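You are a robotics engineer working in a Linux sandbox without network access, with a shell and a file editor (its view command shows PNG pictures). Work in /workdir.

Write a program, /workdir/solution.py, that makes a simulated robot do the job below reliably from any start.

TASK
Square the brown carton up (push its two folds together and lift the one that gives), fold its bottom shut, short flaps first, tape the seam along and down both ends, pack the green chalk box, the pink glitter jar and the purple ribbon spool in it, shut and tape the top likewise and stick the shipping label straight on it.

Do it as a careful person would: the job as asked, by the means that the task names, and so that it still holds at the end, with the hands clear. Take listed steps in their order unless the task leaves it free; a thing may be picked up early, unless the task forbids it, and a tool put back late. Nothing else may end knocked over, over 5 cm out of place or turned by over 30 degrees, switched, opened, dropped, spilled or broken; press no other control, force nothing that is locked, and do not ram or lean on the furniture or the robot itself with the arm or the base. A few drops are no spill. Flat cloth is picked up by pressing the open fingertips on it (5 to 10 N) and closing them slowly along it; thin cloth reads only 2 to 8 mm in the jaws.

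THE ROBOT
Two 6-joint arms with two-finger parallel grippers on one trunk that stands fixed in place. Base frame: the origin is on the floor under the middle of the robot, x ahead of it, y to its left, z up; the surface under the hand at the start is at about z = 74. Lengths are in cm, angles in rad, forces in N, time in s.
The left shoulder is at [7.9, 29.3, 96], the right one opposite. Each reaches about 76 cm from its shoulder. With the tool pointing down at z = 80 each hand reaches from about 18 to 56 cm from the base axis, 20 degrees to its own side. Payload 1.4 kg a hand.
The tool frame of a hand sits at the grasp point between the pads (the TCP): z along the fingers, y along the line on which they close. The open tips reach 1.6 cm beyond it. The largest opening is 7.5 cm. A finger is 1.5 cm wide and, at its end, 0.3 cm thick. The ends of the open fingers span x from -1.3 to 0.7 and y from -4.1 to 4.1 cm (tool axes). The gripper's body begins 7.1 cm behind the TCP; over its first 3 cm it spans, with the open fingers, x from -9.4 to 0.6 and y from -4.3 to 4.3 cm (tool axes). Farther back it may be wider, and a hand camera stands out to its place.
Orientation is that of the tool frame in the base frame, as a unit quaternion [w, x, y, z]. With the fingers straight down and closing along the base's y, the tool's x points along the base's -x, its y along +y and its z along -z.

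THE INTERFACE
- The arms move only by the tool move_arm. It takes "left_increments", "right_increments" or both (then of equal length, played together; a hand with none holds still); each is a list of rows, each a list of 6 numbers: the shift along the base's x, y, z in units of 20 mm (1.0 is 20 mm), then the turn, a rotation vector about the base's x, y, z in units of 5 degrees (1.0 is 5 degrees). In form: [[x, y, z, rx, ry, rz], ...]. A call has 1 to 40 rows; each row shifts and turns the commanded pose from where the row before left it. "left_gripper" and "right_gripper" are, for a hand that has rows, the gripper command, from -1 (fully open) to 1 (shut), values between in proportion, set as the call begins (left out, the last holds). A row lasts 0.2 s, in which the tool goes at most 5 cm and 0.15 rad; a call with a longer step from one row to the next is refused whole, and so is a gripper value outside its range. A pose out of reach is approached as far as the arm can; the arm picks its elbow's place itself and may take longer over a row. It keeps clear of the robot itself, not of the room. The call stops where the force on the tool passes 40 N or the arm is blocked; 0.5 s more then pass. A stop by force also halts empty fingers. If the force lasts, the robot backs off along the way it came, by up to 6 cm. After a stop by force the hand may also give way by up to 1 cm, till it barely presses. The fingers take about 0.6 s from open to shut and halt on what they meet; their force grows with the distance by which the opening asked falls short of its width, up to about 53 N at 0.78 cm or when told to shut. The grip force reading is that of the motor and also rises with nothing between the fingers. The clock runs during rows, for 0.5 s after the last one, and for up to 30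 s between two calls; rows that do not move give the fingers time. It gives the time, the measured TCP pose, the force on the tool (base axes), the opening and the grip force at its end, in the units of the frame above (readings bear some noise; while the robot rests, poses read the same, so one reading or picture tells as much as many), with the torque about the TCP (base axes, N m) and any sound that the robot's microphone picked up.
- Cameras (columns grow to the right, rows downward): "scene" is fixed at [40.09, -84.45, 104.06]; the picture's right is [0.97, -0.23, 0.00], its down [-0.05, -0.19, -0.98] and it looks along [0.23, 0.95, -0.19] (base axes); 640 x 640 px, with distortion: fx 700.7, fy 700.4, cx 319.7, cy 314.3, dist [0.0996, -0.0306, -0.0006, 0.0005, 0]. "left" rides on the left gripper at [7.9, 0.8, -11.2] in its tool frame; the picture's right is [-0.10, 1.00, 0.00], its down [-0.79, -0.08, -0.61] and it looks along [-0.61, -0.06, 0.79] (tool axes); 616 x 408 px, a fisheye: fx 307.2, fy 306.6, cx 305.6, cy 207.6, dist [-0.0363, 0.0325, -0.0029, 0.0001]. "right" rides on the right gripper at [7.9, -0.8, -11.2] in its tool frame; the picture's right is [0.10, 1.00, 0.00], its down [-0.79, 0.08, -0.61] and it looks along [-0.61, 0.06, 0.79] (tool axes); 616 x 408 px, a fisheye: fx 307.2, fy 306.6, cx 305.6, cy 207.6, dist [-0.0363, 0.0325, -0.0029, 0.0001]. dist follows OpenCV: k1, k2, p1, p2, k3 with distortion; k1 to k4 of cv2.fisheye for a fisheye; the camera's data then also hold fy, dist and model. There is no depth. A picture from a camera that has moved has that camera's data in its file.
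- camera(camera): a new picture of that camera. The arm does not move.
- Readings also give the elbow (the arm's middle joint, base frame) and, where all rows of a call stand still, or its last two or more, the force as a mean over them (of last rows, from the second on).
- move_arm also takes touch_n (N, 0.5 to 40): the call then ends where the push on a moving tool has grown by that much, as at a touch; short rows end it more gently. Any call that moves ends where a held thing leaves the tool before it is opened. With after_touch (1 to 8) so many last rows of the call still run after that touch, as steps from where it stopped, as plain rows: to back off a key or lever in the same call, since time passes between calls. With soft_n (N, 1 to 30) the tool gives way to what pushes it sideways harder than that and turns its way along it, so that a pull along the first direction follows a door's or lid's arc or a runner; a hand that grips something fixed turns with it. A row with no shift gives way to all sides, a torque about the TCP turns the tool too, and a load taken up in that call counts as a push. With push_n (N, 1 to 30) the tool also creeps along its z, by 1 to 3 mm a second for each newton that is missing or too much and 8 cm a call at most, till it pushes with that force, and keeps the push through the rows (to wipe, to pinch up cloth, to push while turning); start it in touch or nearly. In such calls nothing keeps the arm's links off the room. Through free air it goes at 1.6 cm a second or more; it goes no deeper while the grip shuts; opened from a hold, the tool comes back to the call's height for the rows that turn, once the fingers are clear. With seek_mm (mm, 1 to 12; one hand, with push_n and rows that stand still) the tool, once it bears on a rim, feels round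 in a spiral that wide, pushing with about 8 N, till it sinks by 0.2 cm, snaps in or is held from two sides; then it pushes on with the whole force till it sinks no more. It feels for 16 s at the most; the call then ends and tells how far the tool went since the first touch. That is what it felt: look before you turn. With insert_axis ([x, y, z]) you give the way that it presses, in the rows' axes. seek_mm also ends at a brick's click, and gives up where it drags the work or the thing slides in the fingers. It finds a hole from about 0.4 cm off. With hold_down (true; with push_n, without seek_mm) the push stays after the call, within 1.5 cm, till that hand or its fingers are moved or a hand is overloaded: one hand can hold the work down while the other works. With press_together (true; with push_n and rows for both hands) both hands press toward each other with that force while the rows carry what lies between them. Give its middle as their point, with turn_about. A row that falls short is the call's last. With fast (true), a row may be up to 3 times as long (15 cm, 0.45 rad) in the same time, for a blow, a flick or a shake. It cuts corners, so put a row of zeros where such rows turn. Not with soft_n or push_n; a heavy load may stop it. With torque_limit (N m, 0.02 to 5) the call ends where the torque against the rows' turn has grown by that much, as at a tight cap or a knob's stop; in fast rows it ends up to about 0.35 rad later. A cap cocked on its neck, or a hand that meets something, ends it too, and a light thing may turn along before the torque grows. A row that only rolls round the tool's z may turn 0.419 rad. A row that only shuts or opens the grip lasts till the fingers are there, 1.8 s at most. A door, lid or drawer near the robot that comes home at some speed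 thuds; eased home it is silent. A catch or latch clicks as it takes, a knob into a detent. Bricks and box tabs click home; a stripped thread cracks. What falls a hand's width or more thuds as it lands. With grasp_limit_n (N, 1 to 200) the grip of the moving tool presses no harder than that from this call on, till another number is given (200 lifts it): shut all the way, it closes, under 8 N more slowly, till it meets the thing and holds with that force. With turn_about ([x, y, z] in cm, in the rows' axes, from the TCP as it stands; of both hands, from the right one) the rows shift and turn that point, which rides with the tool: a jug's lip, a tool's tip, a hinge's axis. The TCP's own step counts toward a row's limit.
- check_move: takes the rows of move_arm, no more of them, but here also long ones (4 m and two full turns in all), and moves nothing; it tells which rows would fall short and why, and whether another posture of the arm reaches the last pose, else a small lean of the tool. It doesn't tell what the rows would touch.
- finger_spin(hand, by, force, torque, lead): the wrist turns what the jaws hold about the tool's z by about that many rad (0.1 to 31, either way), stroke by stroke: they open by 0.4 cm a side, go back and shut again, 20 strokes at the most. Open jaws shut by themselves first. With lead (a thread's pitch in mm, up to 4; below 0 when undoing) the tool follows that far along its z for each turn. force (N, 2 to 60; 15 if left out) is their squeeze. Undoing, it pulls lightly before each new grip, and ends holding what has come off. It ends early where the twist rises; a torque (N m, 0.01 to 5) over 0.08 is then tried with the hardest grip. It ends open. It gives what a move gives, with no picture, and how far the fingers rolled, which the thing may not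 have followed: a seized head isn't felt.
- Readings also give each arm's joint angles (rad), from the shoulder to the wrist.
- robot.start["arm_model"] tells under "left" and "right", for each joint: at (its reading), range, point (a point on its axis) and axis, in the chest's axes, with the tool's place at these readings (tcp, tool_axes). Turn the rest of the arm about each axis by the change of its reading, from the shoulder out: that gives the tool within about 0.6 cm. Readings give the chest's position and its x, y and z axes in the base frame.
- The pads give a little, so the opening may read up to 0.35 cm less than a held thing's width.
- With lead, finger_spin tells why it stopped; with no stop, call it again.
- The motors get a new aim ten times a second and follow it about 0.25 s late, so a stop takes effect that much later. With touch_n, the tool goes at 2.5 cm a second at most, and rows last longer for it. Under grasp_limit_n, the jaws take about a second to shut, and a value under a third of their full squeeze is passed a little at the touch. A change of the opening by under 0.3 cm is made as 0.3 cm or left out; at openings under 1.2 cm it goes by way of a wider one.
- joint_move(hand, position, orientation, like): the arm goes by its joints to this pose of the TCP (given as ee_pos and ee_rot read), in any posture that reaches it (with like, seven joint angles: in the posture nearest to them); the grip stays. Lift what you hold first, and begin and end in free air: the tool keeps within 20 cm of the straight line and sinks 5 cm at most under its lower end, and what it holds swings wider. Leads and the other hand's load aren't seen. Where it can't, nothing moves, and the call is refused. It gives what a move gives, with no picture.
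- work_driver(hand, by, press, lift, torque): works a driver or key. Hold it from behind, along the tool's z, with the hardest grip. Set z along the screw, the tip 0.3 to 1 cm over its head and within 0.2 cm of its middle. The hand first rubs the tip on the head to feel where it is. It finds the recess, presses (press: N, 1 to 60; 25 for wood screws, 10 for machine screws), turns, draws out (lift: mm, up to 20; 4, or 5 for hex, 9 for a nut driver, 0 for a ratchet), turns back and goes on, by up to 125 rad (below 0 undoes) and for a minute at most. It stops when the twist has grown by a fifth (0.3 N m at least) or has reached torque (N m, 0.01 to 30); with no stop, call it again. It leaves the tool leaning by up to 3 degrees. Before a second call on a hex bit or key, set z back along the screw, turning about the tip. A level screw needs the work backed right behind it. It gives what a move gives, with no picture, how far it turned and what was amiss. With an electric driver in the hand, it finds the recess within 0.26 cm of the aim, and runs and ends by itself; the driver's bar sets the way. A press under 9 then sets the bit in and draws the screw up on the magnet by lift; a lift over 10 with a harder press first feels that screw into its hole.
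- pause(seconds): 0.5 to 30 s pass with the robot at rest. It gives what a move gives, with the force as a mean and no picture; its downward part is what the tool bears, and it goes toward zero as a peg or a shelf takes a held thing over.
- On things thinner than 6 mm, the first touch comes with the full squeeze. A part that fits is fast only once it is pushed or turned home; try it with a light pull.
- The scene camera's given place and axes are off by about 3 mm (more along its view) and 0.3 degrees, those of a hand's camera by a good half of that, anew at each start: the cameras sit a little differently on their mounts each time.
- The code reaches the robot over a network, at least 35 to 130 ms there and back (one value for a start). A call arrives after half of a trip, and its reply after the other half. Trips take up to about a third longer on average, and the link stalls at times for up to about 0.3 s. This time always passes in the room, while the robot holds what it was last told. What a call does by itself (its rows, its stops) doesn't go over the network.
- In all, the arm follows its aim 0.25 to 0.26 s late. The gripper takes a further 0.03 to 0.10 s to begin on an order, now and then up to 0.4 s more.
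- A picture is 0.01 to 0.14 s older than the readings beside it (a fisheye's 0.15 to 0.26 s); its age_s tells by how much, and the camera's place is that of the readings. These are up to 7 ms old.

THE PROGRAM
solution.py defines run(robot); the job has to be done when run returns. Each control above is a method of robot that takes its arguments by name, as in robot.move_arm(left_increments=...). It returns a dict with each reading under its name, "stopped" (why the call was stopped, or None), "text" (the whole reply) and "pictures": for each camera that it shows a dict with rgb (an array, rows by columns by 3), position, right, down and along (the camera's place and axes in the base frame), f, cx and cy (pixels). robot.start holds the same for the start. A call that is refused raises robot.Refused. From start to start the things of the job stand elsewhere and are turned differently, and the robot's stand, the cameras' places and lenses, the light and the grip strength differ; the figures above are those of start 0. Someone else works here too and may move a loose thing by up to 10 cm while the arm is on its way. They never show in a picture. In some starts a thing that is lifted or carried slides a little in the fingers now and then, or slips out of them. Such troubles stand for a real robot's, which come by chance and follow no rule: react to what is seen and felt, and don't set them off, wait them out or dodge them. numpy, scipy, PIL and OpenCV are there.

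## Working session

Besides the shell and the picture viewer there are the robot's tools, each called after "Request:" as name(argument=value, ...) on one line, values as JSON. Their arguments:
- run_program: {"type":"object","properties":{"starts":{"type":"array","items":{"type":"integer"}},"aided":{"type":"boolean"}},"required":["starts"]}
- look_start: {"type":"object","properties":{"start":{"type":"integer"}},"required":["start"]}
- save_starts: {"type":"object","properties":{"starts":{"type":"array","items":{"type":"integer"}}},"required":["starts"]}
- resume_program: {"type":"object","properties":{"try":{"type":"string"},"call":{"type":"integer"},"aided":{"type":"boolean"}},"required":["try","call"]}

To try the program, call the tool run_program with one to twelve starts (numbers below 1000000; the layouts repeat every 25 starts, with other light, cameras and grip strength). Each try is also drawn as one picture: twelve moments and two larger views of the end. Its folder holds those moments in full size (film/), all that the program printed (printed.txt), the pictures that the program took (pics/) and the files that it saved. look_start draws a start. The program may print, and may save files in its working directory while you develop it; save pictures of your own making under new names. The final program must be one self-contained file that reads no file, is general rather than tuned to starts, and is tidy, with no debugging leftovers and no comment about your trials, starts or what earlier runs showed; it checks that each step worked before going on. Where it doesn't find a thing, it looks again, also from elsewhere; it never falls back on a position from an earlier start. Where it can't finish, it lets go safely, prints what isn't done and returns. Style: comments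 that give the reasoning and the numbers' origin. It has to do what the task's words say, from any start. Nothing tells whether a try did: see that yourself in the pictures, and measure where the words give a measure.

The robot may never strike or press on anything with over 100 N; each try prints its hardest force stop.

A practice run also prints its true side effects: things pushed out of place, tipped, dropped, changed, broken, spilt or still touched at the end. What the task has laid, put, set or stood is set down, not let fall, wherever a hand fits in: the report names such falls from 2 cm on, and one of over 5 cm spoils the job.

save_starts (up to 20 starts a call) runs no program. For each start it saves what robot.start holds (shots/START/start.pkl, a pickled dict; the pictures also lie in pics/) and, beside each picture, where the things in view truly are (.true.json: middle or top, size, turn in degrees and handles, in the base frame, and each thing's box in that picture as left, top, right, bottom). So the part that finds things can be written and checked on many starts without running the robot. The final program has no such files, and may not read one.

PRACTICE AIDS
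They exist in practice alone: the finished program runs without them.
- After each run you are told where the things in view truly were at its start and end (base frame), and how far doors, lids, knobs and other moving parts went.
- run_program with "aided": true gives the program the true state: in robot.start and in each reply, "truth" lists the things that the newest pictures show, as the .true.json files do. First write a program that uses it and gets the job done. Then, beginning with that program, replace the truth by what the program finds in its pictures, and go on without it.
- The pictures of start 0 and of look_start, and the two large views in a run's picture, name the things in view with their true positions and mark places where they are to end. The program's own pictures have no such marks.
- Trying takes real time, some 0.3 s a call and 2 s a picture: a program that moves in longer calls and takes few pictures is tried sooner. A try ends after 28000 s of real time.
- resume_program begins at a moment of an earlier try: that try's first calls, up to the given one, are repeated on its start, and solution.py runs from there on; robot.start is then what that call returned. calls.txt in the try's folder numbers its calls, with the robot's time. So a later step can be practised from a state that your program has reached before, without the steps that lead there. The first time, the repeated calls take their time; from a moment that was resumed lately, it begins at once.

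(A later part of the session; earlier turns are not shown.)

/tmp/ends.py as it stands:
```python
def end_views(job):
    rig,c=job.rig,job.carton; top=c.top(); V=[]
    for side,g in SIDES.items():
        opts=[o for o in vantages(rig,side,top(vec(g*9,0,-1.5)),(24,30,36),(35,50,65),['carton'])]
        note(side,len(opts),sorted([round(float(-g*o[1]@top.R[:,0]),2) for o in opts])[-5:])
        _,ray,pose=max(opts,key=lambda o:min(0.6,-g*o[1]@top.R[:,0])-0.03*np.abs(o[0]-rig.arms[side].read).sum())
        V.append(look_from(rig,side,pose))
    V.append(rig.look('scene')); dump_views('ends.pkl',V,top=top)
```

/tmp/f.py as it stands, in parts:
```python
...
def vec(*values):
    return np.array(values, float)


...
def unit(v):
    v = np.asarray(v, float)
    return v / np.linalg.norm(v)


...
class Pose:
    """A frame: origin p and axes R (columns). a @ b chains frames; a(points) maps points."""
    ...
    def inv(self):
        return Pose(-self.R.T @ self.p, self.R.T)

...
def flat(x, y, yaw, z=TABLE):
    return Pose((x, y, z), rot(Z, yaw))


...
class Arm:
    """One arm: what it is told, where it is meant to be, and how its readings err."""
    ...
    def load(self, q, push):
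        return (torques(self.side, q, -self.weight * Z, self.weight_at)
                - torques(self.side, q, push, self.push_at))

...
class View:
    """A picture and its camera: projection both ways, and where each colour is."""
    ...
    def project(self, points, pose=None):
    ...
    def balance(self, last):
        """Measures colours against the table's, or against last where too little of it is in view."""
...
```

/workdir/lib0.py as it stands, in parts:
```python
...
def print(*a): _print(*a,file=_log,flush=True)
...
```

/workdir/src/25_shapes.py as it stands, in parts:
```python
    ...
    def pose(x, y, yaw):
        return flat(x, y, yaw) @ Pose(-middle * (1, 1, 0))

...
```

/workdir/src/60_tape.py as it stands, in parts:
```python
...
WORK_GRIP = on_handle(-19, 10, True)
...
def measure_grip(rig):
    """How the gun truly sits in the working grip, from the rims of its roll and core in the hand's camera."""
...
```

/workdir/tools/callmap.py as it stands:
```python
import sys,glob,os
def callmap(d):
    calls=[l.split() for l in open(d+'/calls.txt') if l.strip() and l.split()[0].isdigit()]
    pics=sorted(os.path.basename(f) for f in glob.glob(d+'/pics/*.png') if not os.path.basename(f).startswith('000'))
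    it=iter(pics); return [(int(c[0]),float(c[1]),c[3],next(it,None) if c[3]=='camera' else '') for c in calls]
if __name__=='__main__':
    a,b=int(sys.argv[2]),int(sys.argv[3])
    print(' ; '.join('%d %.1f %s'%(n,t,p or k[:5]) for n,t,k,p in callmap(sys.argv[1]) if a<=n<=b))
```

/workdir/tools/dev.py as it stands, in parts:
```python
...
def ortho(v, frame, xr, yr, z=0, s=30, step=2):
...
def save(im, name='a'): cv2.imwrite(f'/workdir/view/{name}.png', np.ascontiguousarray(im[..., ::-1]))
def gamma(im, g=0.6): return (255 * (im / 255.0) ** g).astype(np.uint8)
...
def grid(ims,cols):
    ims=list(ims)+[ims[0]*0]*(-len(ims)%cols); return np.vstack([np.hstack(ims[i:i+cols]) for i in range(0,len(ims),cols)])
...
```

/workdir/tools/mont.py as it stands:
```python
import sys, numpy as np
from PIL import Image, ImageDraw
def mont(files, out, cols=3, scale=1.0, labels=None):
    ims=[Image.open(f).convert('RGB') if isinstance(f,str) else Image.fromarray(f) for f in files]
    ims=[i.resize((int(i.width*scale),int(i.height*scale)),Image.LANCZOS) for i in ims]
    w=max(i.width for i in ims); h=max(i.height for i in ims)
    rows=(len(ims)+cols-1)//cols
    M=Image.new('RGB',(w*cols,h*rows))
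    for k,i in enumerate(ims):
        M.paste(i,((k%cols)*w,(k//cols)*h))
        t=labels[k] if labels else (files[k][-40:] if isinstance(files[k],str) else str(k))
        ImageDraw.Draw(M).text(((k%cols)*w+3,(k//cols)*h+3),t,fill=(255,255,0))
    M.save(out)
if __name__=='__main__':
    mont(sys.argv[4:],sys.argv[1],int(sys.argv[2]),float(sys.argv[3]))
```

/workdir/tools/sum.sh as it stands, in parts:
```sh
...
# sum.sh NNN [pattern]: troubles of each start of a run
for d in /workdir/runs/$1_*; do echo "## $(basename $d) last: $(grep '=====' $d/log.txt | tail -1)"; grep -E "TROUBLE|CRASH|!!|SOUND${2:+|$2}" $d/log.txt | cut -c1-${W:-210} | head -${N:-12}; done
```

```bash
cd /workdir && for s in 226 234; do python3 tools/callmap.py runs/142_start$s 520 640; echo; done | cut -c1-4000
```

```text
520 1068.7 move_ ; 521 1071.2 move_ ; 522 1071.2 555_scene.png ; 523 1072.9 move_ ; 524 1074.3 move_ ; 525 1075.3 move_ ; 526 1079.9 move_ ; 527 1082.9 pause ; 528 1084.9 move_ ; 529 1086.3 move_ ; 530 1087.9 move_ ; 531 1090.7 move_ ; 532 1090.7 565_left.png ; 533 1093.8 move_ ; 534 1093.8 567_right.png ; 535 1093.9 568_scene.png ; 536 1100.8 move_ ; 537 1104.0 move_ ; 538 1104.1 571_scene.png ; 539 1105.8 move_ ; 540 1107.3 move_ ; 541 1108.3 move_ ; 542 1112.9 move_ ; 543 1116.0 pause ; 544 1118.0 move_ ; 545 1119.3 move_ ; 546 1120.9 move_ ; 547 1123.6 move_ ; 548 1123.7 581_left.png ; 549 1126.6 move_ ; 550 1126.7 583_right.png ; 551 1126.8 584_scene.png ; 552 1133.0 move_ ; 553 1136.7 move_ ; 554 1136.7 587_right.png ; 555 1139.2 move_ ; 556 1139.3 589_right.png ; 557 1146.0 move_ ; 558 1146.1 591_right.png ; 559 1147.3 move_ ; 560 1148.3 move_ ; 561 1149.3 move_ ; 562 1150.2 move_ ; 563 1152.2 move_ ; 564 1152.3 597_right.png ; 565 1154.0 move_ ; 566 1156.0 move_ ; 567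 1164.7 move_ ; 568 1165.5 move_ ; 569 1165.5 602_right.png ; 570 1166.6 move_ ; 571 1175.3 move_ ; 572 1176.3 move_ ; 573 1177.3 move_ ; 574 1178.3 move_ ; 575 1180.2 move_ ; 576 1181.1 move_ ; 577 1182.5 move_ ; 578 1184.3 move_ ; 579 1189.3 move_ ; 580 1194.2 move_ ; 581 1194.3 615_left.png ; 582 1197.5 move_ ; 583 1197.5 617_right.png ; 584 1197.6 618_scene.png ; 585 1203.4 move_ ; 586 1207.1 move_ ; 587 1207.2 621_right.png ; 588 1209.6 move_ ; 589 1209.7 623_right.png ; 590 1216.5 move_ ; 591 1216.6 625_right.png ; 592 1217.8 move_ ; 593 1219.8 move_ ; 594 1219.9 628_right.png ; 595 1221.4 move_ ; 596 1223.4 move_ ; 597 1232.1 move_ ; 598 1233.0 move_ ; 599 1233.1 633_right.png ; 600 1239.7 move_ ; 601 1239.8 635_scene.png ; 602 1241.7 move_ ; 603 1243.0 move_ ; 604 1245.8 move_ ; 605 1247.6 move_ ; 606 1248.6 move_ ; 607 1249.6 move_ ; 608 1250.5 move_ ; 609 1251.5 move_ ; 610 1253.1 move_ ; 611 1254.9 move_ ; 612 1255.9 move_ ; 613 1256.7 move_ ; 614 1257.6 move_ ; 615 1258.4 move_ ; 616 1259.6 move_ ; 617 1262.0 move_ ; 618 1263.3 move_ ; 619 1264.7 move_ ; 620 1267.5 move_ ; 621 1268.7 move_ ; 622 1269.9 move_ ; 623 1276.9 move_ ; 624 1284.8 move_ ; 625 1285.8 move_ ; 626 1286.7 move_ ; 627 1288.7 move_ ; 628 1289.5 move_ ; 629 1291.1 move_ ; 630 1295.5 move_ ; 631 1296.3 move_ ; 632 1298.1 move_ ; 633 1300.3 move_ ; 634 1301.5 move_ ; 635 1302.6 move_ ; 636 1311.4 move_ ; 637 1316.2 move_ ; 638 1317.2 move_ ; 639 1319.2 move_ ; 640 1319.9 move_

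520 1030.8 move_ ; 521 1030.8 551_right.png ; 522 1032.5 move_ ; 523 1034.5 move_ ; 524 1042.4 move_ ; 525 1042.4 555_right.png ; 526 1043.5 move_ ; 527 1052.3 move_ ; 528 1053.2 move_ ; 529 1054.2 move_ ; 530 1055.2 move_ ; 531 1057.1 move_ ; 532 1057.9 move_ ; 533 1059.2 move_ ; 534 1061.0 move_ ; 535 1066.1 move_ ; 536 1070.8 move_ ; 537 1070.9 568_left.png ; 538 1073.9 move_ ; 539 1074.0 570_right.png ; 540 1074.0 571_scene.png ; 541 1079.8 move_ ; 542 1083.1 move_ ; 543 1083.2 574_right.png ; 544 1086.4 move_ ; 545 1086.5 576_right.png ; 546 1094.1 move_ ; 547 1094.2 578_right.png ; 548 1095.5 move_ ; 549 1096.4 move_ ; 550 1097.4 move_ ; 551 1098.3 move_ ; 552 1100.3 move_ ; 553 1100.3 584_right.png ; 554 1101.8 move_ ; 555 1103.8 move_ ; 556 1112.5 move_ ; 557 1113.5 move_ ; 558 1113.5 589_right.png ; 559 1119.8 move_ ; 560 1119.8 591_scene.png ; 561 1121.9 move_ ; 562 1123.2 move_ ; 563 1126.0 move_ ; 564 1127.8 move_ ; 565 1128.8 move_ ; 566 1130.0 move_ ; 567 1131.6 move_ ; 568 1133.4 move_ ; 569 1134.3 move_ ; 570 1135.1 move_ ; 571 1135.8 move_ ; 572 1136.6 move_ ; 573 1137.6 move_ ; 574 1138.7 move_ ; 575 1140.9 move_ ; 576 1142.1 move_ ; 577 1143.4 move_ ; 578 1146.2 move_ ; 579 1147.4 move_ ; 580 1148.5 move_ ; 581 1155.5 move_ ; 582 1163.4 move_ ; 583 1164.3 move_ ; 584 1165.3 move_ ; 585 1166.3 move_ ; 586 1168.2 move_ ; 587 1169.0 move_ ; 588 1170.6 move_ ; 589 1171.7 move_ ; 590 1176.1 move_ ; 591 1176.9 move_ ; 592 1178.6 move_ ; 593 1180.8 move_ ; 594 1182.0 move_ ; 595 1183.1 move_ ; 596 1191.9 move_ ; 597 1197.7 move_ ; 598 1198.6 move_ ; 599 1199.6 move_ ; 600 1200.5 move_ ; 601 1202.5 move_ ; 602 1203.3 move_ ; 603 1205.0 move_ ; 604 1206.8 move_ ; 605 1209.0 move_ ; 606 1209.0 638_left.png ; 607 1212.5 move_ ; 608 1212.6 640_right.png ; 609 1212.6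 641_scene.png ; 610 1219.1 move_ ; 611 1221.9 move_ ; 612 1221.9 644_left.png ; 613 1225.9 move_ ; 614 1226.0 646_left.png ; 615 1234.6 move_ ; 616 1235.5 move_ ; 617 1236.5 move_ ; 618 1237.5 move_ ; 619 1239.8 move_ ; 620 1240.8 move_ ; 621 1242.3 move_ ; 622 1247.3 move_ ; 623 1251.2 move_ ; 624 1252.1 move_ ; 625 1253.1 move_ ; 626 1254.0 move_ ; 627 1254.1 659_scene.png ; 628 1258.0 move_ ; 629 1258.0 661_right.png ; 630 1258.1 662_scene.png ; 631 1262.0 move_ ; 632 1263.8 move_ ; 633 1265.4 move_ ; 634 1267.0 move_ ; 635 1268.1 move_ ; 636 1270.7 move_ ; 637 1271.7 move_ ; 638 1273.4 move_ ; 639 1279.7 move_ ; 640 1280.7 move_
```

```bash
cd /workdir && R=runs/142_start; rm -f view/a.png; python3 tools/mont.py view/a.png 4 0.55 ${R}226/pics/597_right.png ${R}226/pics/602_right.png ${R}226/pics/628_right.png ${R}226/pics/633_right.png ${R}234/pics/551_right.png ${R}234/pics/555_right.png ${R}234/pics/584_right.png ${R}234/pics/589_right.png ${R}227/pics/604_right.png ${R}227/pics/609_right.png ${R}224/pics/574_right.png ${R}224/pics/579_right.png; python3 - <<'E'
from PIL import Image
im=Image.open('/workdir/view/a.png'); print(im.size)
E
```

```text
(1352, 672)
```

View /workdir/view/a.png

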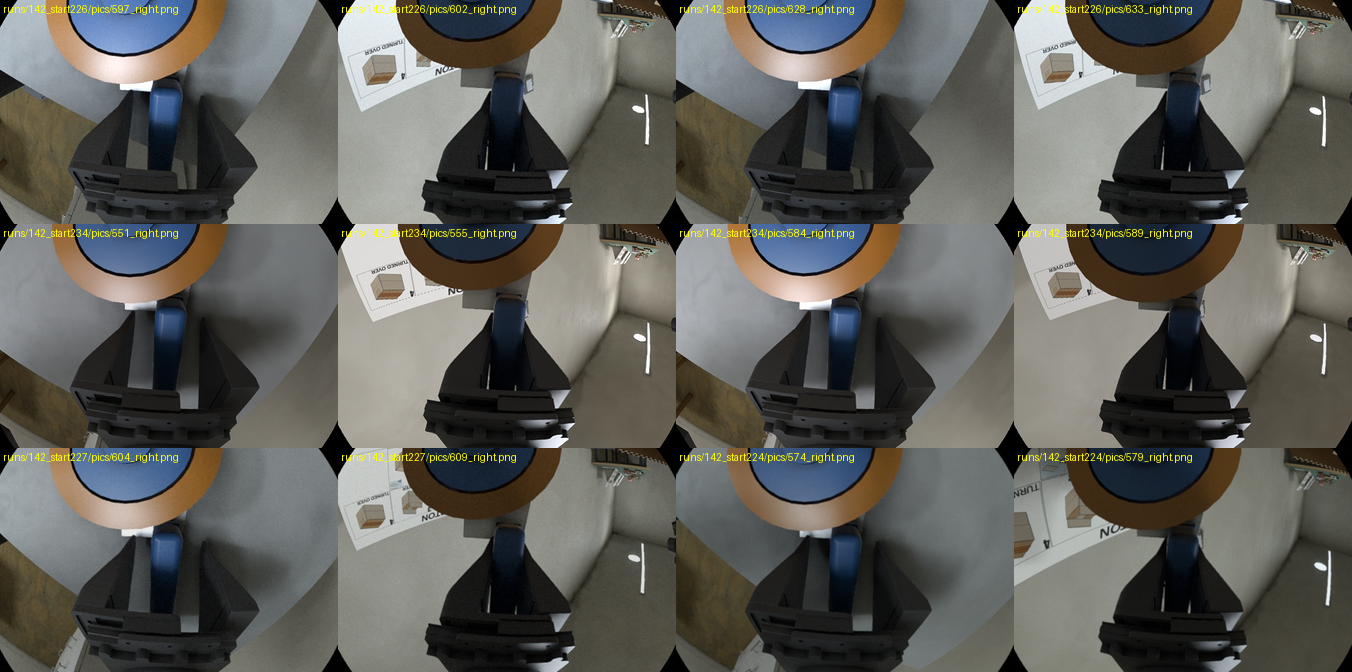

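```bash
cd /workdir && grep -H "^  grip\|  grip " runs/1[0-4][0-9]_start*/log.txt | sed 's/runs\///; s/\/log.txt//' | awk '{printf "%s\n",$0}' | cut -c1-90 | tail -130 | paste - - | column -t -s$'\t' | cut -c1-190
```

```text
bash: column: command not found
```

```bash
cd /workdir && cat src/15_room.py | sed -n 60,185p; cat tools/dev.py | head -40
```

```text
        there = there[-1:]

    def distances(q):
        here = arm_balls(side, q, hand)
        # The wrist stays well ahead of the turret's axis and of the robot: else the posture flips.
        wrist = here[len(hand) + 1:len(hand) + 4, :2] - (6, 30 * SIDES[side])
        ahead = min((wrist @ (np.cos(q[0]), -SIDES[side] * np.sin(q[0]))).min() - 9, wrist[0, 0])
        arms = min(to_balls(here, there), to_balls(here[:len(hand)], here[-4:])) - 1
        return np.array([ahead, arms] + [to_block(here[:-4], *block) for block in blocks])

    return distances


def route(distances, first, last, raised, berth):
    """Joint angles to pass on a free way: straight, else over the top by way of the raised
    postures (one list for each end), else where two random trees meet."""
    # An end that is nearer to something than berth sets its own bound.
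    least = np.minimum(berth, np.minimum(distances(first), distances(last)) - 0.2)

    def free(a, b):
        parts = np.linspace(0, 1, int(np.abs(b - a).max() / 0.05) + 2)[1:]
        return all((distances(a + (b - a) * t) >= least).all() for t in np.r_[parts[::-4], parts])

    trees = [[[end]] + [[end, q] for q in ups if free(end, q)] for end, ups in zip((first, last), raised)]
    ways = sorted((a + b[::-1] for a in trees[0] for b in trees[1]), key=lambda way: np.abs(np.diff(way, axis=0)).sum())
    for way in ways:
        if all(free(a, b) for a, b in zip(way, way[1:])):
            return way[1:]
    random = np.random.default_rng(0)
    for k in range(2000):
        mine, others = trees[k % 2], trees[1 - k % 2]
        branch = mine[random.integers(len(mine))]
        q = branch[-1] + random.normal(0, (0.15, 0.2, 0.2, 0.25, 0.25, 0.25)) + 0.15 * (others[0][0] - branch[-1])
        q = np.clip(q, LOW + 0.12, HIGH - 0.12)
        if q[2] < FORE_BEND + 0.3 or not free(branch[-1], q):
            continue
        mine.append(branch + [q])
        near = min(others, key=lambda b: np.abs(b[-1] - q).max())
        if free(q, near[-1]):
            way = (mine[-1] + near[::-1])[::1 if k % 2 == 0 else -1]
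            kept, i = [], 0
            while i < len(way) - 1:
                i = next(j for j in range(len(way) - 1, i, -1) if j == i + 1 or free(way[i], way[j]))
                kept.append(way[i])
            return kept
    raise NoWay("found no free way for an arm")


def eased(rig, side, pose):
    """pose, leaning toward the shoulder as far as the wrist needs: high up it cannot point down."""
    across = np.cross(pose.p - (6, 30 * SIDES[side], 0), Z)
    leans = (pose.turned(rot(across, angle), pose.p) for angle in range(0, 60, 2))
    return next((lean for lean in leans if rig.margin(side, lean) > 0.08), pose)


def ease(rig, side, poses, gap=7.5, ignore=()):
    """How comfortably an arm takes all these poses: the least of its distance from things (cm)
    and its joints' margin (tenths of a rad)."""
    least = 10 * min(rig.margin(side, pose) for pose in poses)
    if least > 0:
        distances = clearances(rig, side, gap, ignore)
        least = min(least, *(distances(inverse(side, pose)[0]).min() for pose in poses))
    return least


def rise(rig, side, by, **options):
    rig.go(side, *[eased(rig, side, rig.aim(side) + h * Z) for h in np.linspace(0, by, int(by / 3) + 2)[1:]], **options)


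def travel(rig, side, pose, gap=None, rest=0, speed=3.2):
    """Takes one hand to pose through free air."""
    def raised(pose):
        q = inverse(side, pose)[0]
        ups = [inverse(side, pose + rise * Z) for rise in (4, 8, 14, 20)]
        return [up for up, margin in ups if margin > 0.1] + [q - (0, tilt, 0, 0, 0, 0) for tilt in (0.25, 0.5)]

    here, other = rig.aim(side), rig.arms[OTHER[side]]
    if other.aim is other.outlook and clearances(rig, side, gap)(inverse(side, pose)[0])[1] < 2:
        park(rig, other.side)
    rig.arms[side].trim = np.zeros(6)  # it held for the last posture only
    # 2 cm covers the lag of the soft arms. If the robot finds that too near to itself, a wider way is taken.
    for berth in (2.0, 4.0, 6.0):
        path = [here]
        for q in route(clearances(rig, side, gap), inverse(side, here)[0], inverse(side, pose)[0],
                       (raised(here), raised(pose)), berth):
            path += rig.swing(side, forward(side, q), speed=speed, start=path[-1])
        try:
            rig.play({side: path[1:]}, {side: gap}, rest=rest)
            return rig.catch_up(side)
        except Halted as why:
            if "would meet" not in str(why):
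                raise
            reached = np.argmin([np.abs(inverse(side, step)[0] - rig.arms[side].read).max() for step in path])
            rig.play({side: path[:max(1, reached)][::-1]})
    raise NoWay("an arm would meet the robot")


def back_off(rig):
    """Ends all pushing and takes the hands out of touch; what they carry stays held."""
    def stepped(side, pose):
        with suppress(Halted):
            if rig.margin(side, pose) > 0.03:
                rig.go(side, pose, speed=1)
                if np.linalg.norm(rig.lag(side)) < 2:
                    return True
                rig.go(side, rig.where(side))  # it is caught; pulling on would only wind the arm up
        return False

    for arm in rig.arms.values():
        arm.aim, arm.push, arm.trim = arm.where(), NO_PUSH, np.zeros(6)
    with suppress(Halted):
        rig.play({side: [rig.aim(side)] * 2 for side in SIDES})
    for side, arm in rig.arms.items():
        if not arm.holds and clearances(rig, side)(arm.read)[2:].min() < 1.5:
            with suppress(Halted):
                rig.grip(side, rig.gap(side) + 3, grasp_limit_n=200)
            stepped(side, arm.aim + -3 * arm.aim.R[:, 2])
    ways = {side: [way for way in product((-1, 0, 1), (-1, 0, 1), (0, 1)) if any(way)] for side in SIDES}
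    for _, side in product(range(7), SIDES):
        if clearances(rig, side)(rig.arms[side].read)[1:].min() < 1.5:
            # Straight up, unless another way leads farther off the robot itself.
            from_robot = clearances(rig, side, ignore=("table", *rig.room))
            steps = {way: eased(rig, side, rig.aim(side) + 3 * unit(way)) for way in ways[side]}
            way = max(steps, key=lambda way: min(3, from_robot(inverse(side, steps[way])[0])[1:].min()) + unit(way)[2])
            if not stepped(side, steps[way]):
                ways[side].remove(way)
import os,sys,glob,pickle,json
sys.path.insert(0,'/workdir/tools')
_c=os.getcwd(); os.chdir('/tmp')
for _f in sorted(glob.glob('/workdir/src/[0-9]*.py'))+['/workdir/src/dev.py']: exec(compile(open(_f).read(),_f,'exec'))
os.chdir(_c); _log=sys.stdout
import camlib as cl
from mont import mont
def ortho(v, frame, xr, yr, z=0, s=30, step=2):
    xs = np.arange(xr[0], xr[1], 1 / s); ys = np.arange(yr[1], yr[0], -1 / s); gx, gy = np.meshgrid(xs, ys)
    px = v.project(frame(np.column_stack([gx.ravel(), gy.ravel(), np.full(gx.size, z)]))).astype(np.float32).reshape(*gx.shape, 2)
    im = cv2.remap(np.ascontiguousarray(v.rgb), px[..., 0], px[..., 1], cv2.INTER_CUBIC)
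    if step:
        for x in range(int(np.ceil(xr[0] / step)) * step, int(xr[1]) + 1, step):
            c = int((x - xr[0]) * s); cv2.putText(im, str(x), (c + 2, 12), 0, 0.4, (255, 255, 0))
            for y in range(int(np.ceil(yr[0] / step)) * step, int(yr[1]) + 1, step):
                r = int((yr[1] - y) * s); cv2.circle(im, (c, r), 1, (0, 255, 0), -1); cv2.putText(im, str(y), (2, r), 0, 0.4, (255, 255, 0))
    return im
def save(im, name='a'): cv2.imwrite(f'/workdir/view/{name}.png', np.ascontiguousarray(im[..., ::-1]))
def gamma(im, g=0.6): return (255 * (im / 255.0) ** g).astype(np.uint8)
def overlay(patch, parts, size=300):
    k=size/patch.size; im=cv2.resize(cv2.remap(np.ascontiguousarray(patch.view.rgb),patch.source,None,cv2.INTER_CUBIC),(size,size),interpolation=cv2.INTER_CUBIC); im=gamma(im,0.8)
    hid=cv2.resize(cv2.remap(patch.view.hidden,patch.source,None,cv2.INTER_NEAREST),(size,size)); im[hid>0,2]=np.minimum(255,im[hid>0,2].astype(int)+60)
    for pts,c in parts:
        l=(pts-patch.pose.p)@patch.pose.R; px=(l[:,:2]/np.maximum(l[:,2:],2)*patch.focal+patch.size/2+0.5)*k-0.5
        cv2.polylines(im,[cv2.convexHull((16*px).astype(np.int32))],True,(0,255,255) if c else (255,255,0),1,cv2.LINE_AA,4)
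    return im
def grid(ims,cols):
    ims=list(ims)+[ims[0]*0]*(-len(ims)%cols); return np.vstack([np.hstack(ims[i:i+cols]) for i in range(0,len(ims),cols)])
def tint_im(patch,c,size=300):
    t=cv2.resize(patch.tint(c),(size,size)); return np.dstack([(127+127*t).astype(np.uint8)]*3)
class StartRobot:
    def __init__(s,k): s.start=pickle.load(open(f'/workdir/shots/{k}/start.pkl','rb'))
    def camera(s,camera): return s.start
```

```bash
cd /workdir && grep -H "  grip " runs/1[0-4][0-9]_start*/log.txt | sed 's/runs\///; s/\/log.txt//; s/_start/_/; s/  */ /g' | cut -c1-60 | tail -150 | paste - - - 
```

```text
104_106: grip [ 0.1 -0.1 0.6 2.8] 88 0.45	104_106: grip [ 0.2 -0.1 0.8 3.6] 89 0.47	104_108: grip [0.5 0.1 0.6 2.4] 92 0.44
104_108: grip [0.2 0.1 0.5 3.3] 89 0.38	104_109: grip [0. 0. 0.1 2.9] 86 0.41	104_109: grip [0.5 0. 0.6 3. ] 92 0.42
104_113: grip [ 0.3 0.3 0.4 -5.2] 89 0.56	104_113: grip [0.4 0.3 0.9 2.5] 91 0.38	104_113: grip [ 0.1 0.3 0.4 -3.4] 86 0.53
104_113: grip [ 0.3 0.3 0.8 -4.7] 90 0.62	104_129: grip [ 0.5 -0. 0.6 2.6] 92 0.44	104_131: grip [0.2 0.1 0.7 2.9] 90 0.43
104_131: grip [0.3 0. 1.2 3.6] 91 0.36	104_132: grip [-0.1 0.2 0.8 -1.5] 85 0.53	104_132: grip [0.2 0.2 0.6 3.4] 89 0.43
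104_136: grip [0.3 0.2 1.7 3.2] 91 0.4	104_136: grip [-0.1 0.2 0.5 3.7] 85 0.45	104_136: grip [0.4 0.1 1.4 3.1] 93 0.45
104_149: grip [0.3 0.2 0.7 2.7] 90 0.54	104_149: grip [0.5 0.1 0.2 2.6] 92 0.54	104_149: grip [-0.1 0.1 0.5 0.2] 85 0.52
104_149: grip [0.1 0.1 0.7 0.7] 87 0.5	104_149: grip [0.4 0.1 0.7 2.3] 91 0.6	109_150: grip [0. 0.2 0.6 4. ] 87 0.48
109_150: grip [0.1 0.2 0.4 4.1] 88 0.54	109_151: grip [0.2 0.1 0.1 2.5] 89 0.47	109_151: grip [0. 0.1 0.2 1.8] 85 0.52
109_156: grip [0.2 0.1 0.9 3.2] 90 0.34	109_156: grip [ 0.4 0.1 0.9 -0.4] 91 0.42	109_160: grip [ 0.3 -0.2 0.4 2.6] 91 0.41
109_160: grip [ 0.1 -0.2 0.5 0.2] 85 0.39	109_161: grip [0.2 0.2 0.8 3.8] 90 0.49	109_161: grip [0.5 0.3 0.8 3.4] 93 0.45
109_165: grip [0.6 0.1 0. 2.3] 92 0.51	109_165: grip [0.5 0.1 0.7 2.4] 92 0.44	109_166: grip [0.7 0. 0.7 2.4] 95 0.49
109_166: grip [ 0.7 -0. 0.8 2.3] 95 0.48	109_167: grip [0.3 0.2 0.5 2.9] 90 0.49	109_167: grip [ 0.3 0.2 0.1 -2. ] 88 0.58
109_168: grip [ 0.3 -0. 0.5 2.9] 90 0.41	109_168: grip [0.1 0. 0.9 2.7] 88 0.49	109_168: grip [ 0.1 -0. 0.9 2.4] 88 0.46
109_168: grip [ 0.1 -0. 0.5 2.4] 88 0.59	109_168: grip [ 0.1 -0. 0.9 2.8] 88 0.43	109_170: grip [ 0.1 -0. 1.3 3.2] 88 0.43
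109_170: grip [ 0.6 -0. 0.7 2.9] 95 0.5	109_171: grip [ 0.3 -0.1 1.1 1.7] 90 0.44	109_171: grip [-0.2 -0.1 0.4 2.9] 83 0.41
109_174: grip [0.1 0.1 0.2 3. ] 88 0.49	109_174: grip [0.3 0.1 0.6 3.3] 90 0.52	110_153: grip [0.5 0.2 0.6 2.3] 93 0.48
110_154: grip [0. 0.1 1.1 3.9] 88 0.46	110_154: grip [0.5 0.1 1.5 2.7] 94 0.5	110_158: grip [0.2 0.1 0.8 3.2] 89 0.41
110_158: grip [0.6 0.1 1.2 2.8] 94 0.47	110_162: grip [0. 0. 0.4 3.3] 87 0.5	110_162: grip [0.7 0. 0.7 2.5] 95 0.51
110_163: grip [ 0.3 -0.1 0.5 3.4] 89 0.4	110_163: grip [ 0.1 -0.1 0.6 2.8] 88 0.44	110_164: grip [0.3 0.2 0.6 3.2] 90 0.43
110_164: grip [0.1 0.2 1. 3.3] 89 0.4	110_169: grip [ 0.2 -0.2 0.8 2.9] 89 0.37	110_169: grip [-0.1 -0.1 0.6 0.9] 85 0.47
110_172: grip [0.1 0.1 0.4 3.2] 87 0.43	110_172: grip [0.6 0.1 1.5 3.6] 95 0.51	112_158: grip [0.2 0.1 0.5 3.7] 88 0.48
113_175: grip [0.4 0.2 1.1 2.6] 92 0.43	113_175: grip [0.2 0.2 0.9 3.4] 90 0.47	113_177: grip [0.6 0. 0. 2.5] 92 0.52
113_177: grip [0.2 0. 1. 3.3] 90 0.41	113_178: grip [0.5 0.1 0.5 2. ] 92 0.45	113_178: grip [0.3 0.1 0.2 2.9] 89 0.41
113_180: grip [0.6 0.2 0.8 2.5] 93 0.43	113_180: grip [0.4 0.1 0.8 3.1] 92 0.3	113_181: grip [0.2 0.2 0.9 3.3] 90 0.41
113_181: grip [-0.3 0.2 0.6 2.6] 82 0.44	113_182: grip [ 0.4 -0.2 0.8 2.7] 92 0.39	113_182: grip [ 0.1 -0.1 0.6 3.1] 88 0.4
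113_183: grip [ 0.5 -0.1 0.5 2.7] 92 0.41	113_183: grip [ 0.4 -0.1 0.6 2.9] 92 0.43	113_184: grip [0.2 0.2 1.1 2.3] 89 0.35
113_184: grip [-0.4 0.3 0.8 2.6] 80 0.51	113_188: grip [0.1 0. 0. 3. ] 88 0.43	113_188: grip [ 0.1 -0.1 0.4 2.9] 88 0.52
113_193: grip [ 0.3 -0.1 0.4 2.4] 90 0.5	113_193: grip [ 0.1 -0.2 1. 2.8] 88 0.51	113_196: grip [ 0. -0.1 0.5 1.5] 86 0.41
113_196: grip [0. 0. 0.4 2.2] 85 0.46	113_198: grip [-0. -0.1 0.4 1.3] 85 0.49	113_198: grip [ 0.4 -0. 0.9 2.1] 92 0.4
115_211: grip [0.3 0.1 1.6 3.2] 91 0.35	115_211: grip [0.3 0.1 0.2 2.9] 89 0.49	115_211: grip [0.6 0.1 1. 2.8] 95 0.49
127_153: grip [0.7 0.2 0.3 2.8] 95 0.44	127_153: grip [0.7 0.2 0.7 2.3] 95 0.45	127_161: grip [0.5 0.2 0.4 3.1] 93 0.39
127_161: grip [0.5 0.3 0.6 3.3] 93 0.43	127_166: grip [0.5 0. 0.7 2.6] 92 0.45	127_166: grip [ 0.6 -0. 0.6 2.8] 94 0.44
127_167: grip [-0.1 0.2 0.5 3.6] 85 0.39	127_167: grip [0.2 0.1 0.5 2.8] 88 0.49	127_169: grip [ 0.5 -0.1 0.2 2.8] 92 0.47
127_169: grip [ 0.2 -0.1 0.7 3.5] 88 0.47	127_175: grip [0.6 0.2 1.2 2.6] 94 0.45	127_175: grip [0.3 0.2 1. 3.2] 90 0.51
127_200: grip [0.6 0.1 1. 2.6] 95 0.4	127_200: grip [0.5 0.1 0.9 2.6] 95 0.43	127_211: grip [0.3 0.1 1.3 3.5] 91 0.35
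134_156: grip [-0.1 0.2 0.8 1.8] 85 0.37	134_156: grip [0.2 0.1 0.6 3.2] 88 0.39	134_181: grip [0.3 0.2 0.9 3.3] 90 0.4
134_212: grip [0.5 0.1 0.3 2.7] 92 0.49	134_212: grip [0.3 0.1 0.5 2.9] 89 0.49	134_222: grip [ 0.6 -0.1 0.4 2.7] 92 0.48
134_222: grip [0.8 0. 1.1 3. ] 95 0.48		
```

```bash
cd /workdir && sed -n 1,75p src/20_view.py; sed -n 1,142p src/28_look.py | sed -n 60,142p
```

```text
# ---------------------------------------------------------------- pictures

# Colours as (log R/G, log B/G) against the grey table, which takes out the light and the
# camera's cast, and the angle (degrees) by which a pixel's hue may differ. Read off pictures.
TINTS = {"card": (0.21, -0.31, 12), "orange": (0.42, -0.8, 12), "blue": (-0.47, 0.42, 20),
         "green": (-0.6, -0.27, 20), "slate": (-0.08, 0.12, 35)}


class View:
    """A picture and its camera: projection both ways, and where each colour is."""

    def __init__(self, picture, arm=None, reading=None):
        self.rgb = np.asarray(picture["rgb"])[..., :3]
        self.focal = vec(picture["f"], picture.get("fy", picture["f"]))
        self.centre = vec(picture["cx"], picture["cy"])
        self.dist = np.array(picture.get("dist", np.zeros(5)), float)
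        self.fisheye = picture.get("model") == "fisheye"
        self.pose = Pose(picture["position"], np.column_stack([picture[k] for k in ("right", "down", "along")]))
        self.arm = arm
        if arm is not None:
            self.mount = reading.inv() @ self.pose
            self.q, self.flex = arm.read, arm.flex(arm.read, arm.push)
            self.pose = self.placed(arm.error)
        self.hidden = np.zeros(self.rgb.shape[:2], np.uint8)
        self.tints = {}

    def placed(self, error):
        return self.arm.true_pose(self.q, self.flex, error) @ self.mount

    def project(self, points, pose=None):
        pose = pose or self.pose
        local, k = (np.atleast_2d(points) - pose.p) @ pose.R, self.dist
        if self.fisheye:
            r = np.hypot(local[:, 0], local[:, 1]) + 1e-9
            t = np.minimum(np.arctan2(r, local[:, 2]), 1.6)
            xy = local[:, :2] * (t * np.polyval([k[3], k[2], k[1], k[0], 1], t * t) / r)[:, None]
        else:
            xy = np.clip(local[:, :2] / np.maximum(local[:, 2:], 1e-3), -1.2, 1.2)
            a, b = xy.T
            r2 = a * a + b * b
            xy = xy * np.polyval([k[4], k[1], k[0], 1], r2)[:, None] + np.column_stack(
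                [2 * k[2] * a * b + k[3] * (r2 + 2 * a * a), k[2] * (r2 + 2 * b * b) + 2 * k[3] * a * b])
        return xy * self.focal + self.centre

    def sample(self, channel, points):
        """A channel's values where points appear; nil outside the picture."""
        return map_coordinates(channel, self.project(points).T[::-1], order=1)

    def hide(self, groups):
        """Marks what the arms cover. groups: lists of balls, each list a convex piece."""
        for balls in groups:
            rays = balls[:, :3] - self.pose.p
            far = np.linalg.norm(rays, axis=1)
            seen = (rays @ self.pose.R[:, 2] > 0.3 * far) & (far > balls[:, 3] + 1)
            if seen.any():
                radii = self.focal[0] * np.tan(np.arcsin(balls[seen, 3] / far[seen]).clip(0, 0.8))
                rims = self.project(balls[seen, :3])[:, None] + radii[:, None, None] * circle(1, 0, 12)[:, :2]
                cv2.fillConvexPoly(self.hidden, cv2.convexHull(rims.reshape(-1, 2).astype(np.int32)), 1)

    def balance(self, last):
        """Measures colours against the table's, or against last where too little of it is in view."""
        rgb = gaussian_filter(self.rgb.astype(np.float32), (0.7, 0.7, 0)) + 3
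        spots = table_grid(vec(35, -60), vec(65, 25), 1.0).reshape(-1, 3)
        seen = np.column_stack([self.sample(rgb[..., k] * (1 - self.hidden), spots) for k in range(3)])
        # Only spots that are bright and nearly grey count; how nearly, depends on whether the cast is known.
        cast, spread = (1, 1.35) if last is None else (last / last[1], 1.12)
        seen = seen[(seen.min(1) > 60) & (seen.max(1) < spread * (seen / cast).min(1))]
        self.grey = last
        if len(seen) > 300 or last is None:
            seen = seen if len(seen) else np.full((1, 3), 140.0)
            self.grey = np.median(seen[seen[:, 1] > 0.7 * np.percentile(seen[:, 1], 80)], 0)  # shadows left out
        rgb /= self.grey
        self.light, self.chroma = rgb[..., 1], np.log(rgb[..., ::2] / rgb[..., 1:2])


def recognise(rig, views, name, area=EVERYWHERE):
    """Notes a thing's place if the views show it. A true fit agrees in 60 to 80 % of the pixels
    or of the rim (print and glare take the rest), a chance one in under 35 %. A doubtful find
    from afar is looked at from near by."""
    taken = [block for other, block in rig.room.items() if other not in (name, *UNKNOWN)]
    pose, quality = search(views, name, area, taken)
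    note("  sees", name, pose and numbers_of(pose), quality, len(views))  # DEV
    if quality <= 0.4:
        doubtful = area is EVERYWHERE and quality > 0.25
        return doubtful and look_near(rig, name, "left" if pose.p[1] > -15 else "right", pose)
    if name in ("flat carton", "chalk box") and name in rig.things and pose.R[:, 0] @ rig.things[name].R[:, 0] < 0:
        pose = pose @ Pose(R=rot(Z, 180))  # their outlines look the same from both ends
    put(rig, name, pose)
    return True


def look_near(rig, name, side, pose):
    middle, views = pose(CLUES[name][1] if name in CLUES else 2 * Z), []
    for view in islice(outlooks(rig, side, middle, through=(*parts_of(name), *UNKNOWN)), 4):
        views.append(view)
        if len(views) > 1 and recognise(rig, views, name, (middle[:2] - 16, middle[:2] + 16)):
            return True
    return False


def find(rig, name, side):
    """Looks for a thing round its last place, then all over the table."""
    if name not in rig.things or not look_near(rig, name, side, rig.things[name]):
        views = []
        for side, g in SIDES.items():
            park(rig, OTHER[side])
            for x, y in product((40, 60), (5, 30, 55)):
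                views += islice(outlooks(rig, side, vec(x, g * y - 15, TABLE + 3), through=UNKNOWN), 1)
        if not recognise(rig, views, name):
            raise Trouble(f"the {name} is not to be found")
    return rig.things[name]


def park(rig, side):
    if not alike(rig.aim(side), PARK[side], 3, 10):
        travel(rig, side, PARK[side])


def spotted(rig, side, name):
    """A thing's exact place, if the hand's camera shows it about where it is on record."""
    before, view = rig.things[name], rig.look(side)
    if name in SHAPES:
        now, quality = refine([view], name, [before])
    else:
        now, quality = search([view], name, (before.p[:2] - 5, before.p[:2] + 5))
    note("  hover", rig.robot.n, name, now and numbers_of(before.inv() @ now), quality); showerr(rig, name, now)  # DEV
    if quality < 0.35 or not alike(now, before, 1.5, 8):
        return None
    # The flatter the line of sight, the less it tells of a small thing's distance.
    ray = unit(before.p - view.pose.p) * (1, 1, 0) * (name in ITEMS)
    return now + (before.p - now.p) @ ray * ray


def close_in(rig, side, name, choose, gap, hover=6.0):
    """Takes the open fingers down round a thing, in the grip (in its frame) that choose(its pose)
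    gives, and returns that grip. Someone may move it meanwhile, so the hand looks from above and once
    more when it is down; it does without that only if a search has just found the thing unmoved."""
    def tool(up):
        return eased(rig, side, rig.things[name] @ grip + up * Z)

    unmoved = False
    for _ in range(6):
        grip = choose(rig.things[name])
        travel(rig, side, tool(hover), gap=gap, rest=2)
        now = spotted(rig, side, name)
        if now or unmoved:
            put(rig, name, now or rig.things[name])
            rig.go(side, tool(2.5))
            rig.settle(side)
            rig.go(side, tool(0), speed=0.6, rest=2)
            if rig.lag(side)[2] < 0.7 and (spotted(rig, side, name) or unmoved):
                return grip
            rise(rig, side, hover, speed=1.2)
        before = rig.things[name]
        unmoved = alike(find(rig, name, side), before, 1.5, 6)
    raise Trouble(f"the {name} does not stay in its place")
```

```bash
cd /workdir && cat > tools/grips.py <<'E'
exec(open('/workdir/tools/dev.py').read())
import re
st=pickle.load(open('/workdir/shots/0/start.pkl','rb'))
w,x,y,z=st['right_ee_rot']; T=Pose(st['right_ee_pos'],Rotation.from_quat([x,y,z,w]).as_matrix())
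p=st['pictures']['right']; MOUNT=T.inv()@Pose(p['position'],np.column_stack([p[k] for k in ('right','down','along')]))
def note(*a): out.append(a)
class R:
    def __init__(s,f):
        pic=json.load(open(f[:-3]+'json')); pic['rgb']=cv2.imread(f)[...,::-1].copy()
        s.v=View(pic); s.v.balance(np.array([140.,140,140])); s.t=s.v.pose@MOUNT.inv(); s.arms={'right':Arm('right')}
    def look(s,n): return s.v
    def where(s,n): return s.t
for d in sys.argv[1:]:
    for f in sorted(glob.glob(d+'/pics/*_right.json')):
        j=json.load(open(f)); t=Pose(j['position'],np.column_stack([j[k] for k in ('right','down','along')]))@MOUNT.inv()
        g=t@WORK_GRIP.inv()
        if abs(g.R[2,2])<0.2 and g.R[2,0]<-0.9 and g.p[2]<84 and g.p[2]>76:
            out=[]
            try: measure_grip(R(f[:-4]+'png')); e=''
            except Trouble as t: e=str(t)
            print(d[5:],f[-14:-11],out and np.round(out[0][1],1),out and out[0][2],e)
E
python3 tools/grips.py runs/142_start2*
```

```text
142_start224 579 [0.3 0.  0.6 1.4] 91 
142_start225 594 [0.5 0.  0.8 0.9] 93 
142_start226 602 [-0.3  0.   0.  -6.6] 81 
142_start226 633 [-0.2  0.  -0.1 -2. ] 82 
142_start227 609 [ 0.   0.   0.4 -8.4] 86 the gun has slid in the fingers
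142_start228 545 [0.1 0.  0.9 2.2] 89 
142_start229 679 [-0.   0.   1.2  2.2] 88 
142_start230 591 [0.4 0.  0.9 1.8] 93 
142_start231 594 [0.2 0.  0.8 2.8] 90 
142_start232 617 [0.2 0.  0.8 2.2] 90 
142_start233 563 [0.2 0.  0.4 2.3] 89 
142_start234 555 [-0.4  0.  -0.  -7.3] 79 the gun has slid in the fingers
142_start234 589 [-0.   0.   0.6  2.8] 88 
142_start235 628 [0.2 0.  0.4 2.1] 90 
```

```bash
cd /workdir && rm -f view/a.png; python3 - <<'E'
from PIL import Image, ImageDraw
S=[224,225,226,228,229,230,231,232,233,234,235]
import glob
W=Image.new('RGB',(4*400,3*400))
for i,s in enumerate(S):
    f=sorted(glob.glob(f'runs/142_start{s}/film/*.png'))[-1]
    im=Image.open(f).convert('RGB'); 
    if i==0: print(im.size)
    k=im.size[0]/640
    c=im.crop([int(k*v) for v in (120,230,400,510)]).resize((400,400),Image.LANCZOS)
    ImageDraw.Draw(c).text((4,4),str(s),fill=(255,255,0)); W.paste(c,(400*(i%4),400*(i//4)))
W.save('view/a.png')
E
ls tools
```

```text
(640, 400)
callmap.py
camlib.py
clear.py
crop.py
dev.py
dry.py
dryrun.py
ends.py
exp_all.py
exp_of.sh
fit1.py
fit2.py
grips.py
gunlib.py
inside.py
label_exp.txt
last.sh
lay.py
mont.py
sub.py
sum.sh
```

View /workdir/view/a.png

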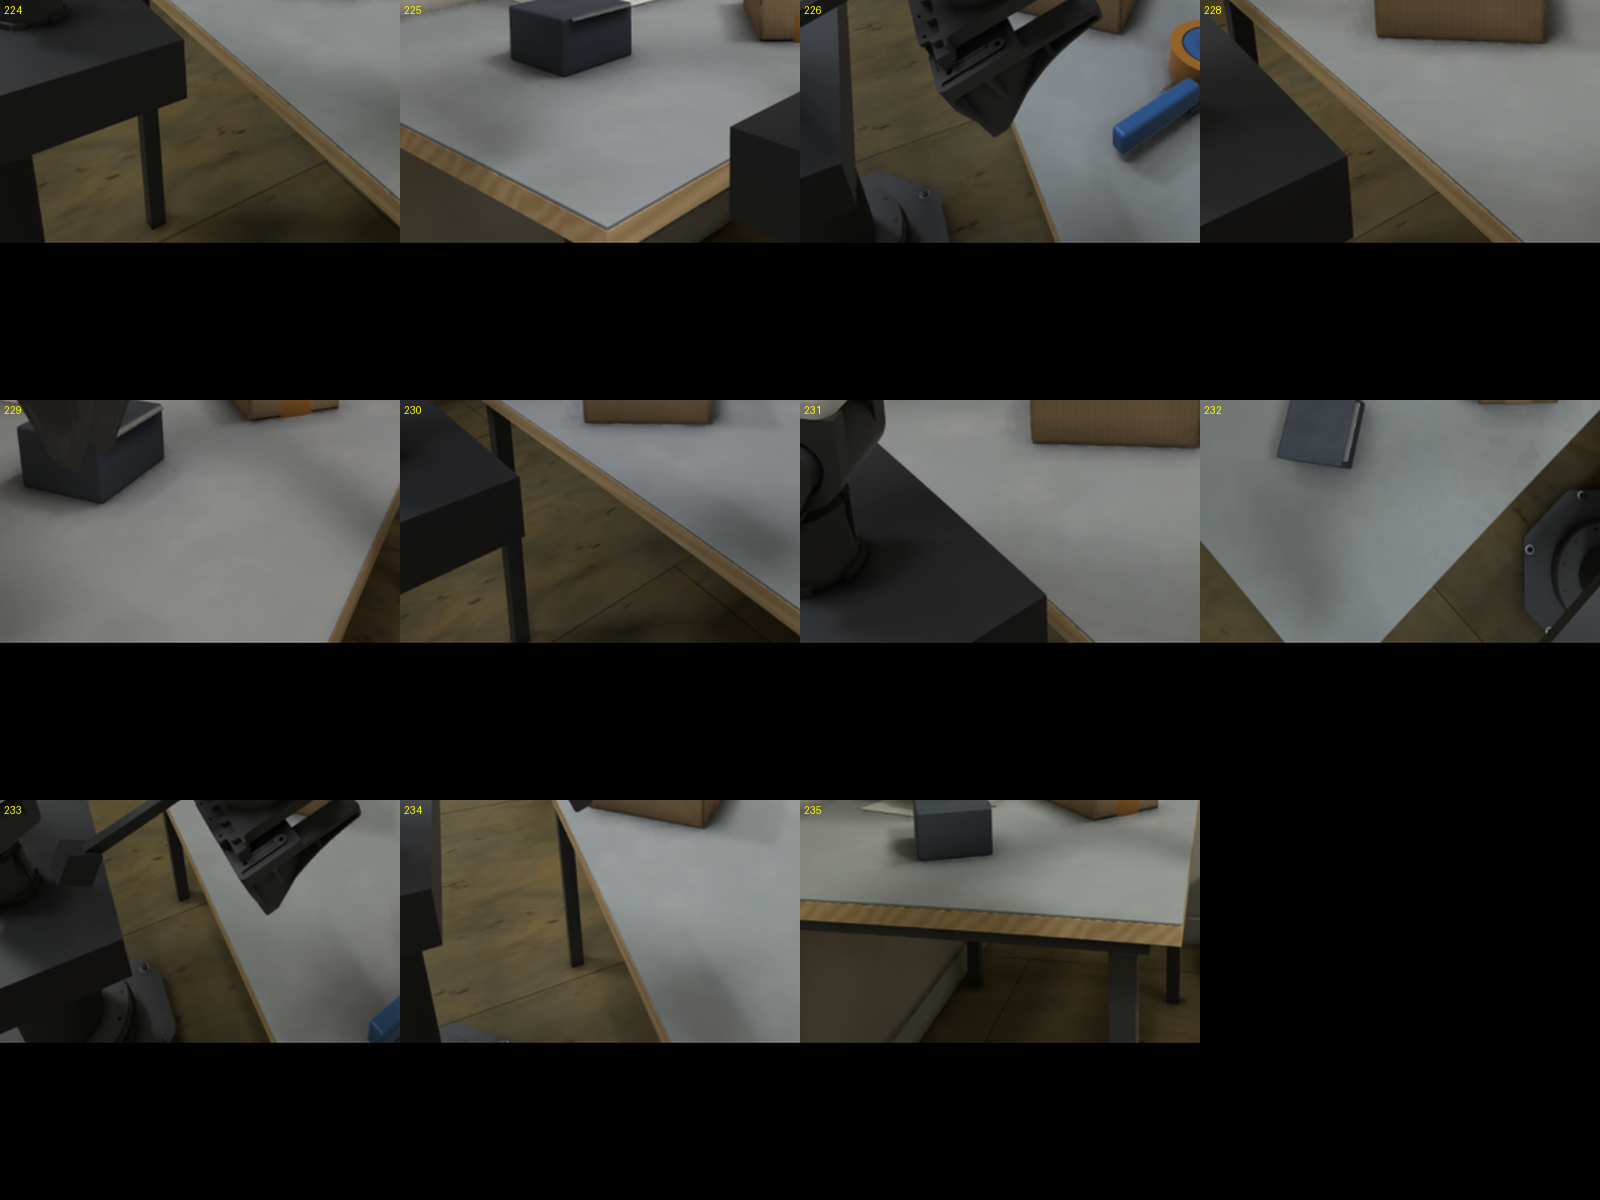

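```bash
cd /workdir && cat tools/ends.py; cat tools/inside.py; cat tools/last.sh
```

```text
exec(open('/workdir/tools/dev.py').read())
def faces(V,top,s=16):
    L=top@Pose((10.35,0,0),np.column_stack([Y,Z,X])); R=top@Pose((-10.35,0,0),np.column_stack([-Y,Z,-X]))
    def best(f,p): return max(V,key=lambda v:(unit(v.pose.p-f(p))@f.R[:,2])/np.linalg.norm(v.pose.p-f(p))**0.5*(v.hidden.max()*0+1))
    return np.hstack([ortho(best(R,vec(0,-3,0)),R,(-8,8),(-12,4),s=s),ortho(best(top,vec(0,0,0)),top,(-12,12),(-8,8),s=s),ortho(best(L,vec(0,-3,0)),L,(-8,8),(-12,4),s=s)])
if __name__=='__main__':
    rows=[]
    for f in sys.argv[1:]:
        V,M=load_views(f); rows.append(faces(V,M['top'] if 'top' in M else M['carton'].top()))
    save(np.vstack(rows))
# for each run folder: the right-hand picture with the best view into the carton before the top is folded, plus last pictures
import sys,glob,re,cv2,numpy as np,os
def nums(d,cam): return sorted(int(os.path.basename(f)[:3]) for f in glob.glob(f'{d}/pics/*_{cam}.png'))
for d in sys.argv[1:]:
    print(d, 'left',nums(d,'left')[-30:], '\n right',nums(d,'right')[-30:])
#!/bin/bash
# prints the log of the newest run(s)
for d in $(ls -d /workdir/runs/* | sort | tail -${1:-1}); do echo $d; cat $d/log.txt; done
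```

```bash
cd /workdir && cat > tools/verify.py <<'E'
# usage: verify.py RUN start:x,y,yaw ...  (x,y = label's true end place, yaw = carton's true yaw)
exec(open('/workdir/tools/dev.py').read())
def load(f):
    pic=json.load(open(f)); pic['rgb']=cv2.imread(f[:-4]+'png')[...,::-1].copy(); return View(pic)
def crop(v,p,half=17,size=250):
    a=unit(p-v.pose.p); r=unit(np.cross(a,Z)) if abs(a[2])<0.98 else X; u=np.cross(r,a)
    return gamma(ortho(v,Pose(p,np.column_stack([r,u,-a])),(-half,half),(-half,half),s=size/2/half,step=0)[:size,:size],0.8)
rows=[]
for a in sys.argv[2:]:
    s,rest=a.split(':'); x,y,yaw=map(float,rest.split(','))
    top=flat(x,y,yaw+180,84.5)@Pose((0,0,0)); top=top+(-3.6*unit(vec(-1,-1,0)))
    fs=sorted(glob.glob(f'/workdir/runs/{sys.argv[1]}_start{s}/pics/*.json'))
    V=[load(f) for f in fs[-26:]]
    def inside(v,p):
        px=v.project(p)[0]; return (p-v.pose.p)@v.pose.R[:,2]>0 and 60<px[0]<v.rgb.shape[1]-60 and 30<px[1]<(230 if v.fisheye else 600)
    ims=[]
    for p,n,vs in ((top(vec(-10.3,0,-4)),-top.R[:,0],V),(top(vec(10.3,0,-4)),top.R[:,0],V),(top.p,Z,V[-12:])):
        c=[v for v in vs if inside(v,p)] or vs
        v=max(c,key=lambda v:unit(v.pose.p-p)@n); ims.append(crop(v,p,13))
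    # the last picture into the open carton
    V=[load(f) for f in fs[-75:-30] if 'scene' not in f]
    cv2.putText(ims[0],s,(3,15),0,0.6,(255,255,0),2); rows+=ims
save(grid(rows,6))
E
rm -f view/a.png; python3 tools/verify.py 142 224:48.1,-16.3,-46 225:46.6,-19.1,-47 226:49.3,-16.3,-44 228:46,-15.7,-44 229:46.9,-17.6,-47 230:49.4,-19.3,-44 231:47.4,-16.3,-44 232:49.9,-16.5,-45 233:47.3,-16.2,-42 234:47.1,-16.9,-45 235:45.1,-16.8,-47
```

```text
(no output)
```

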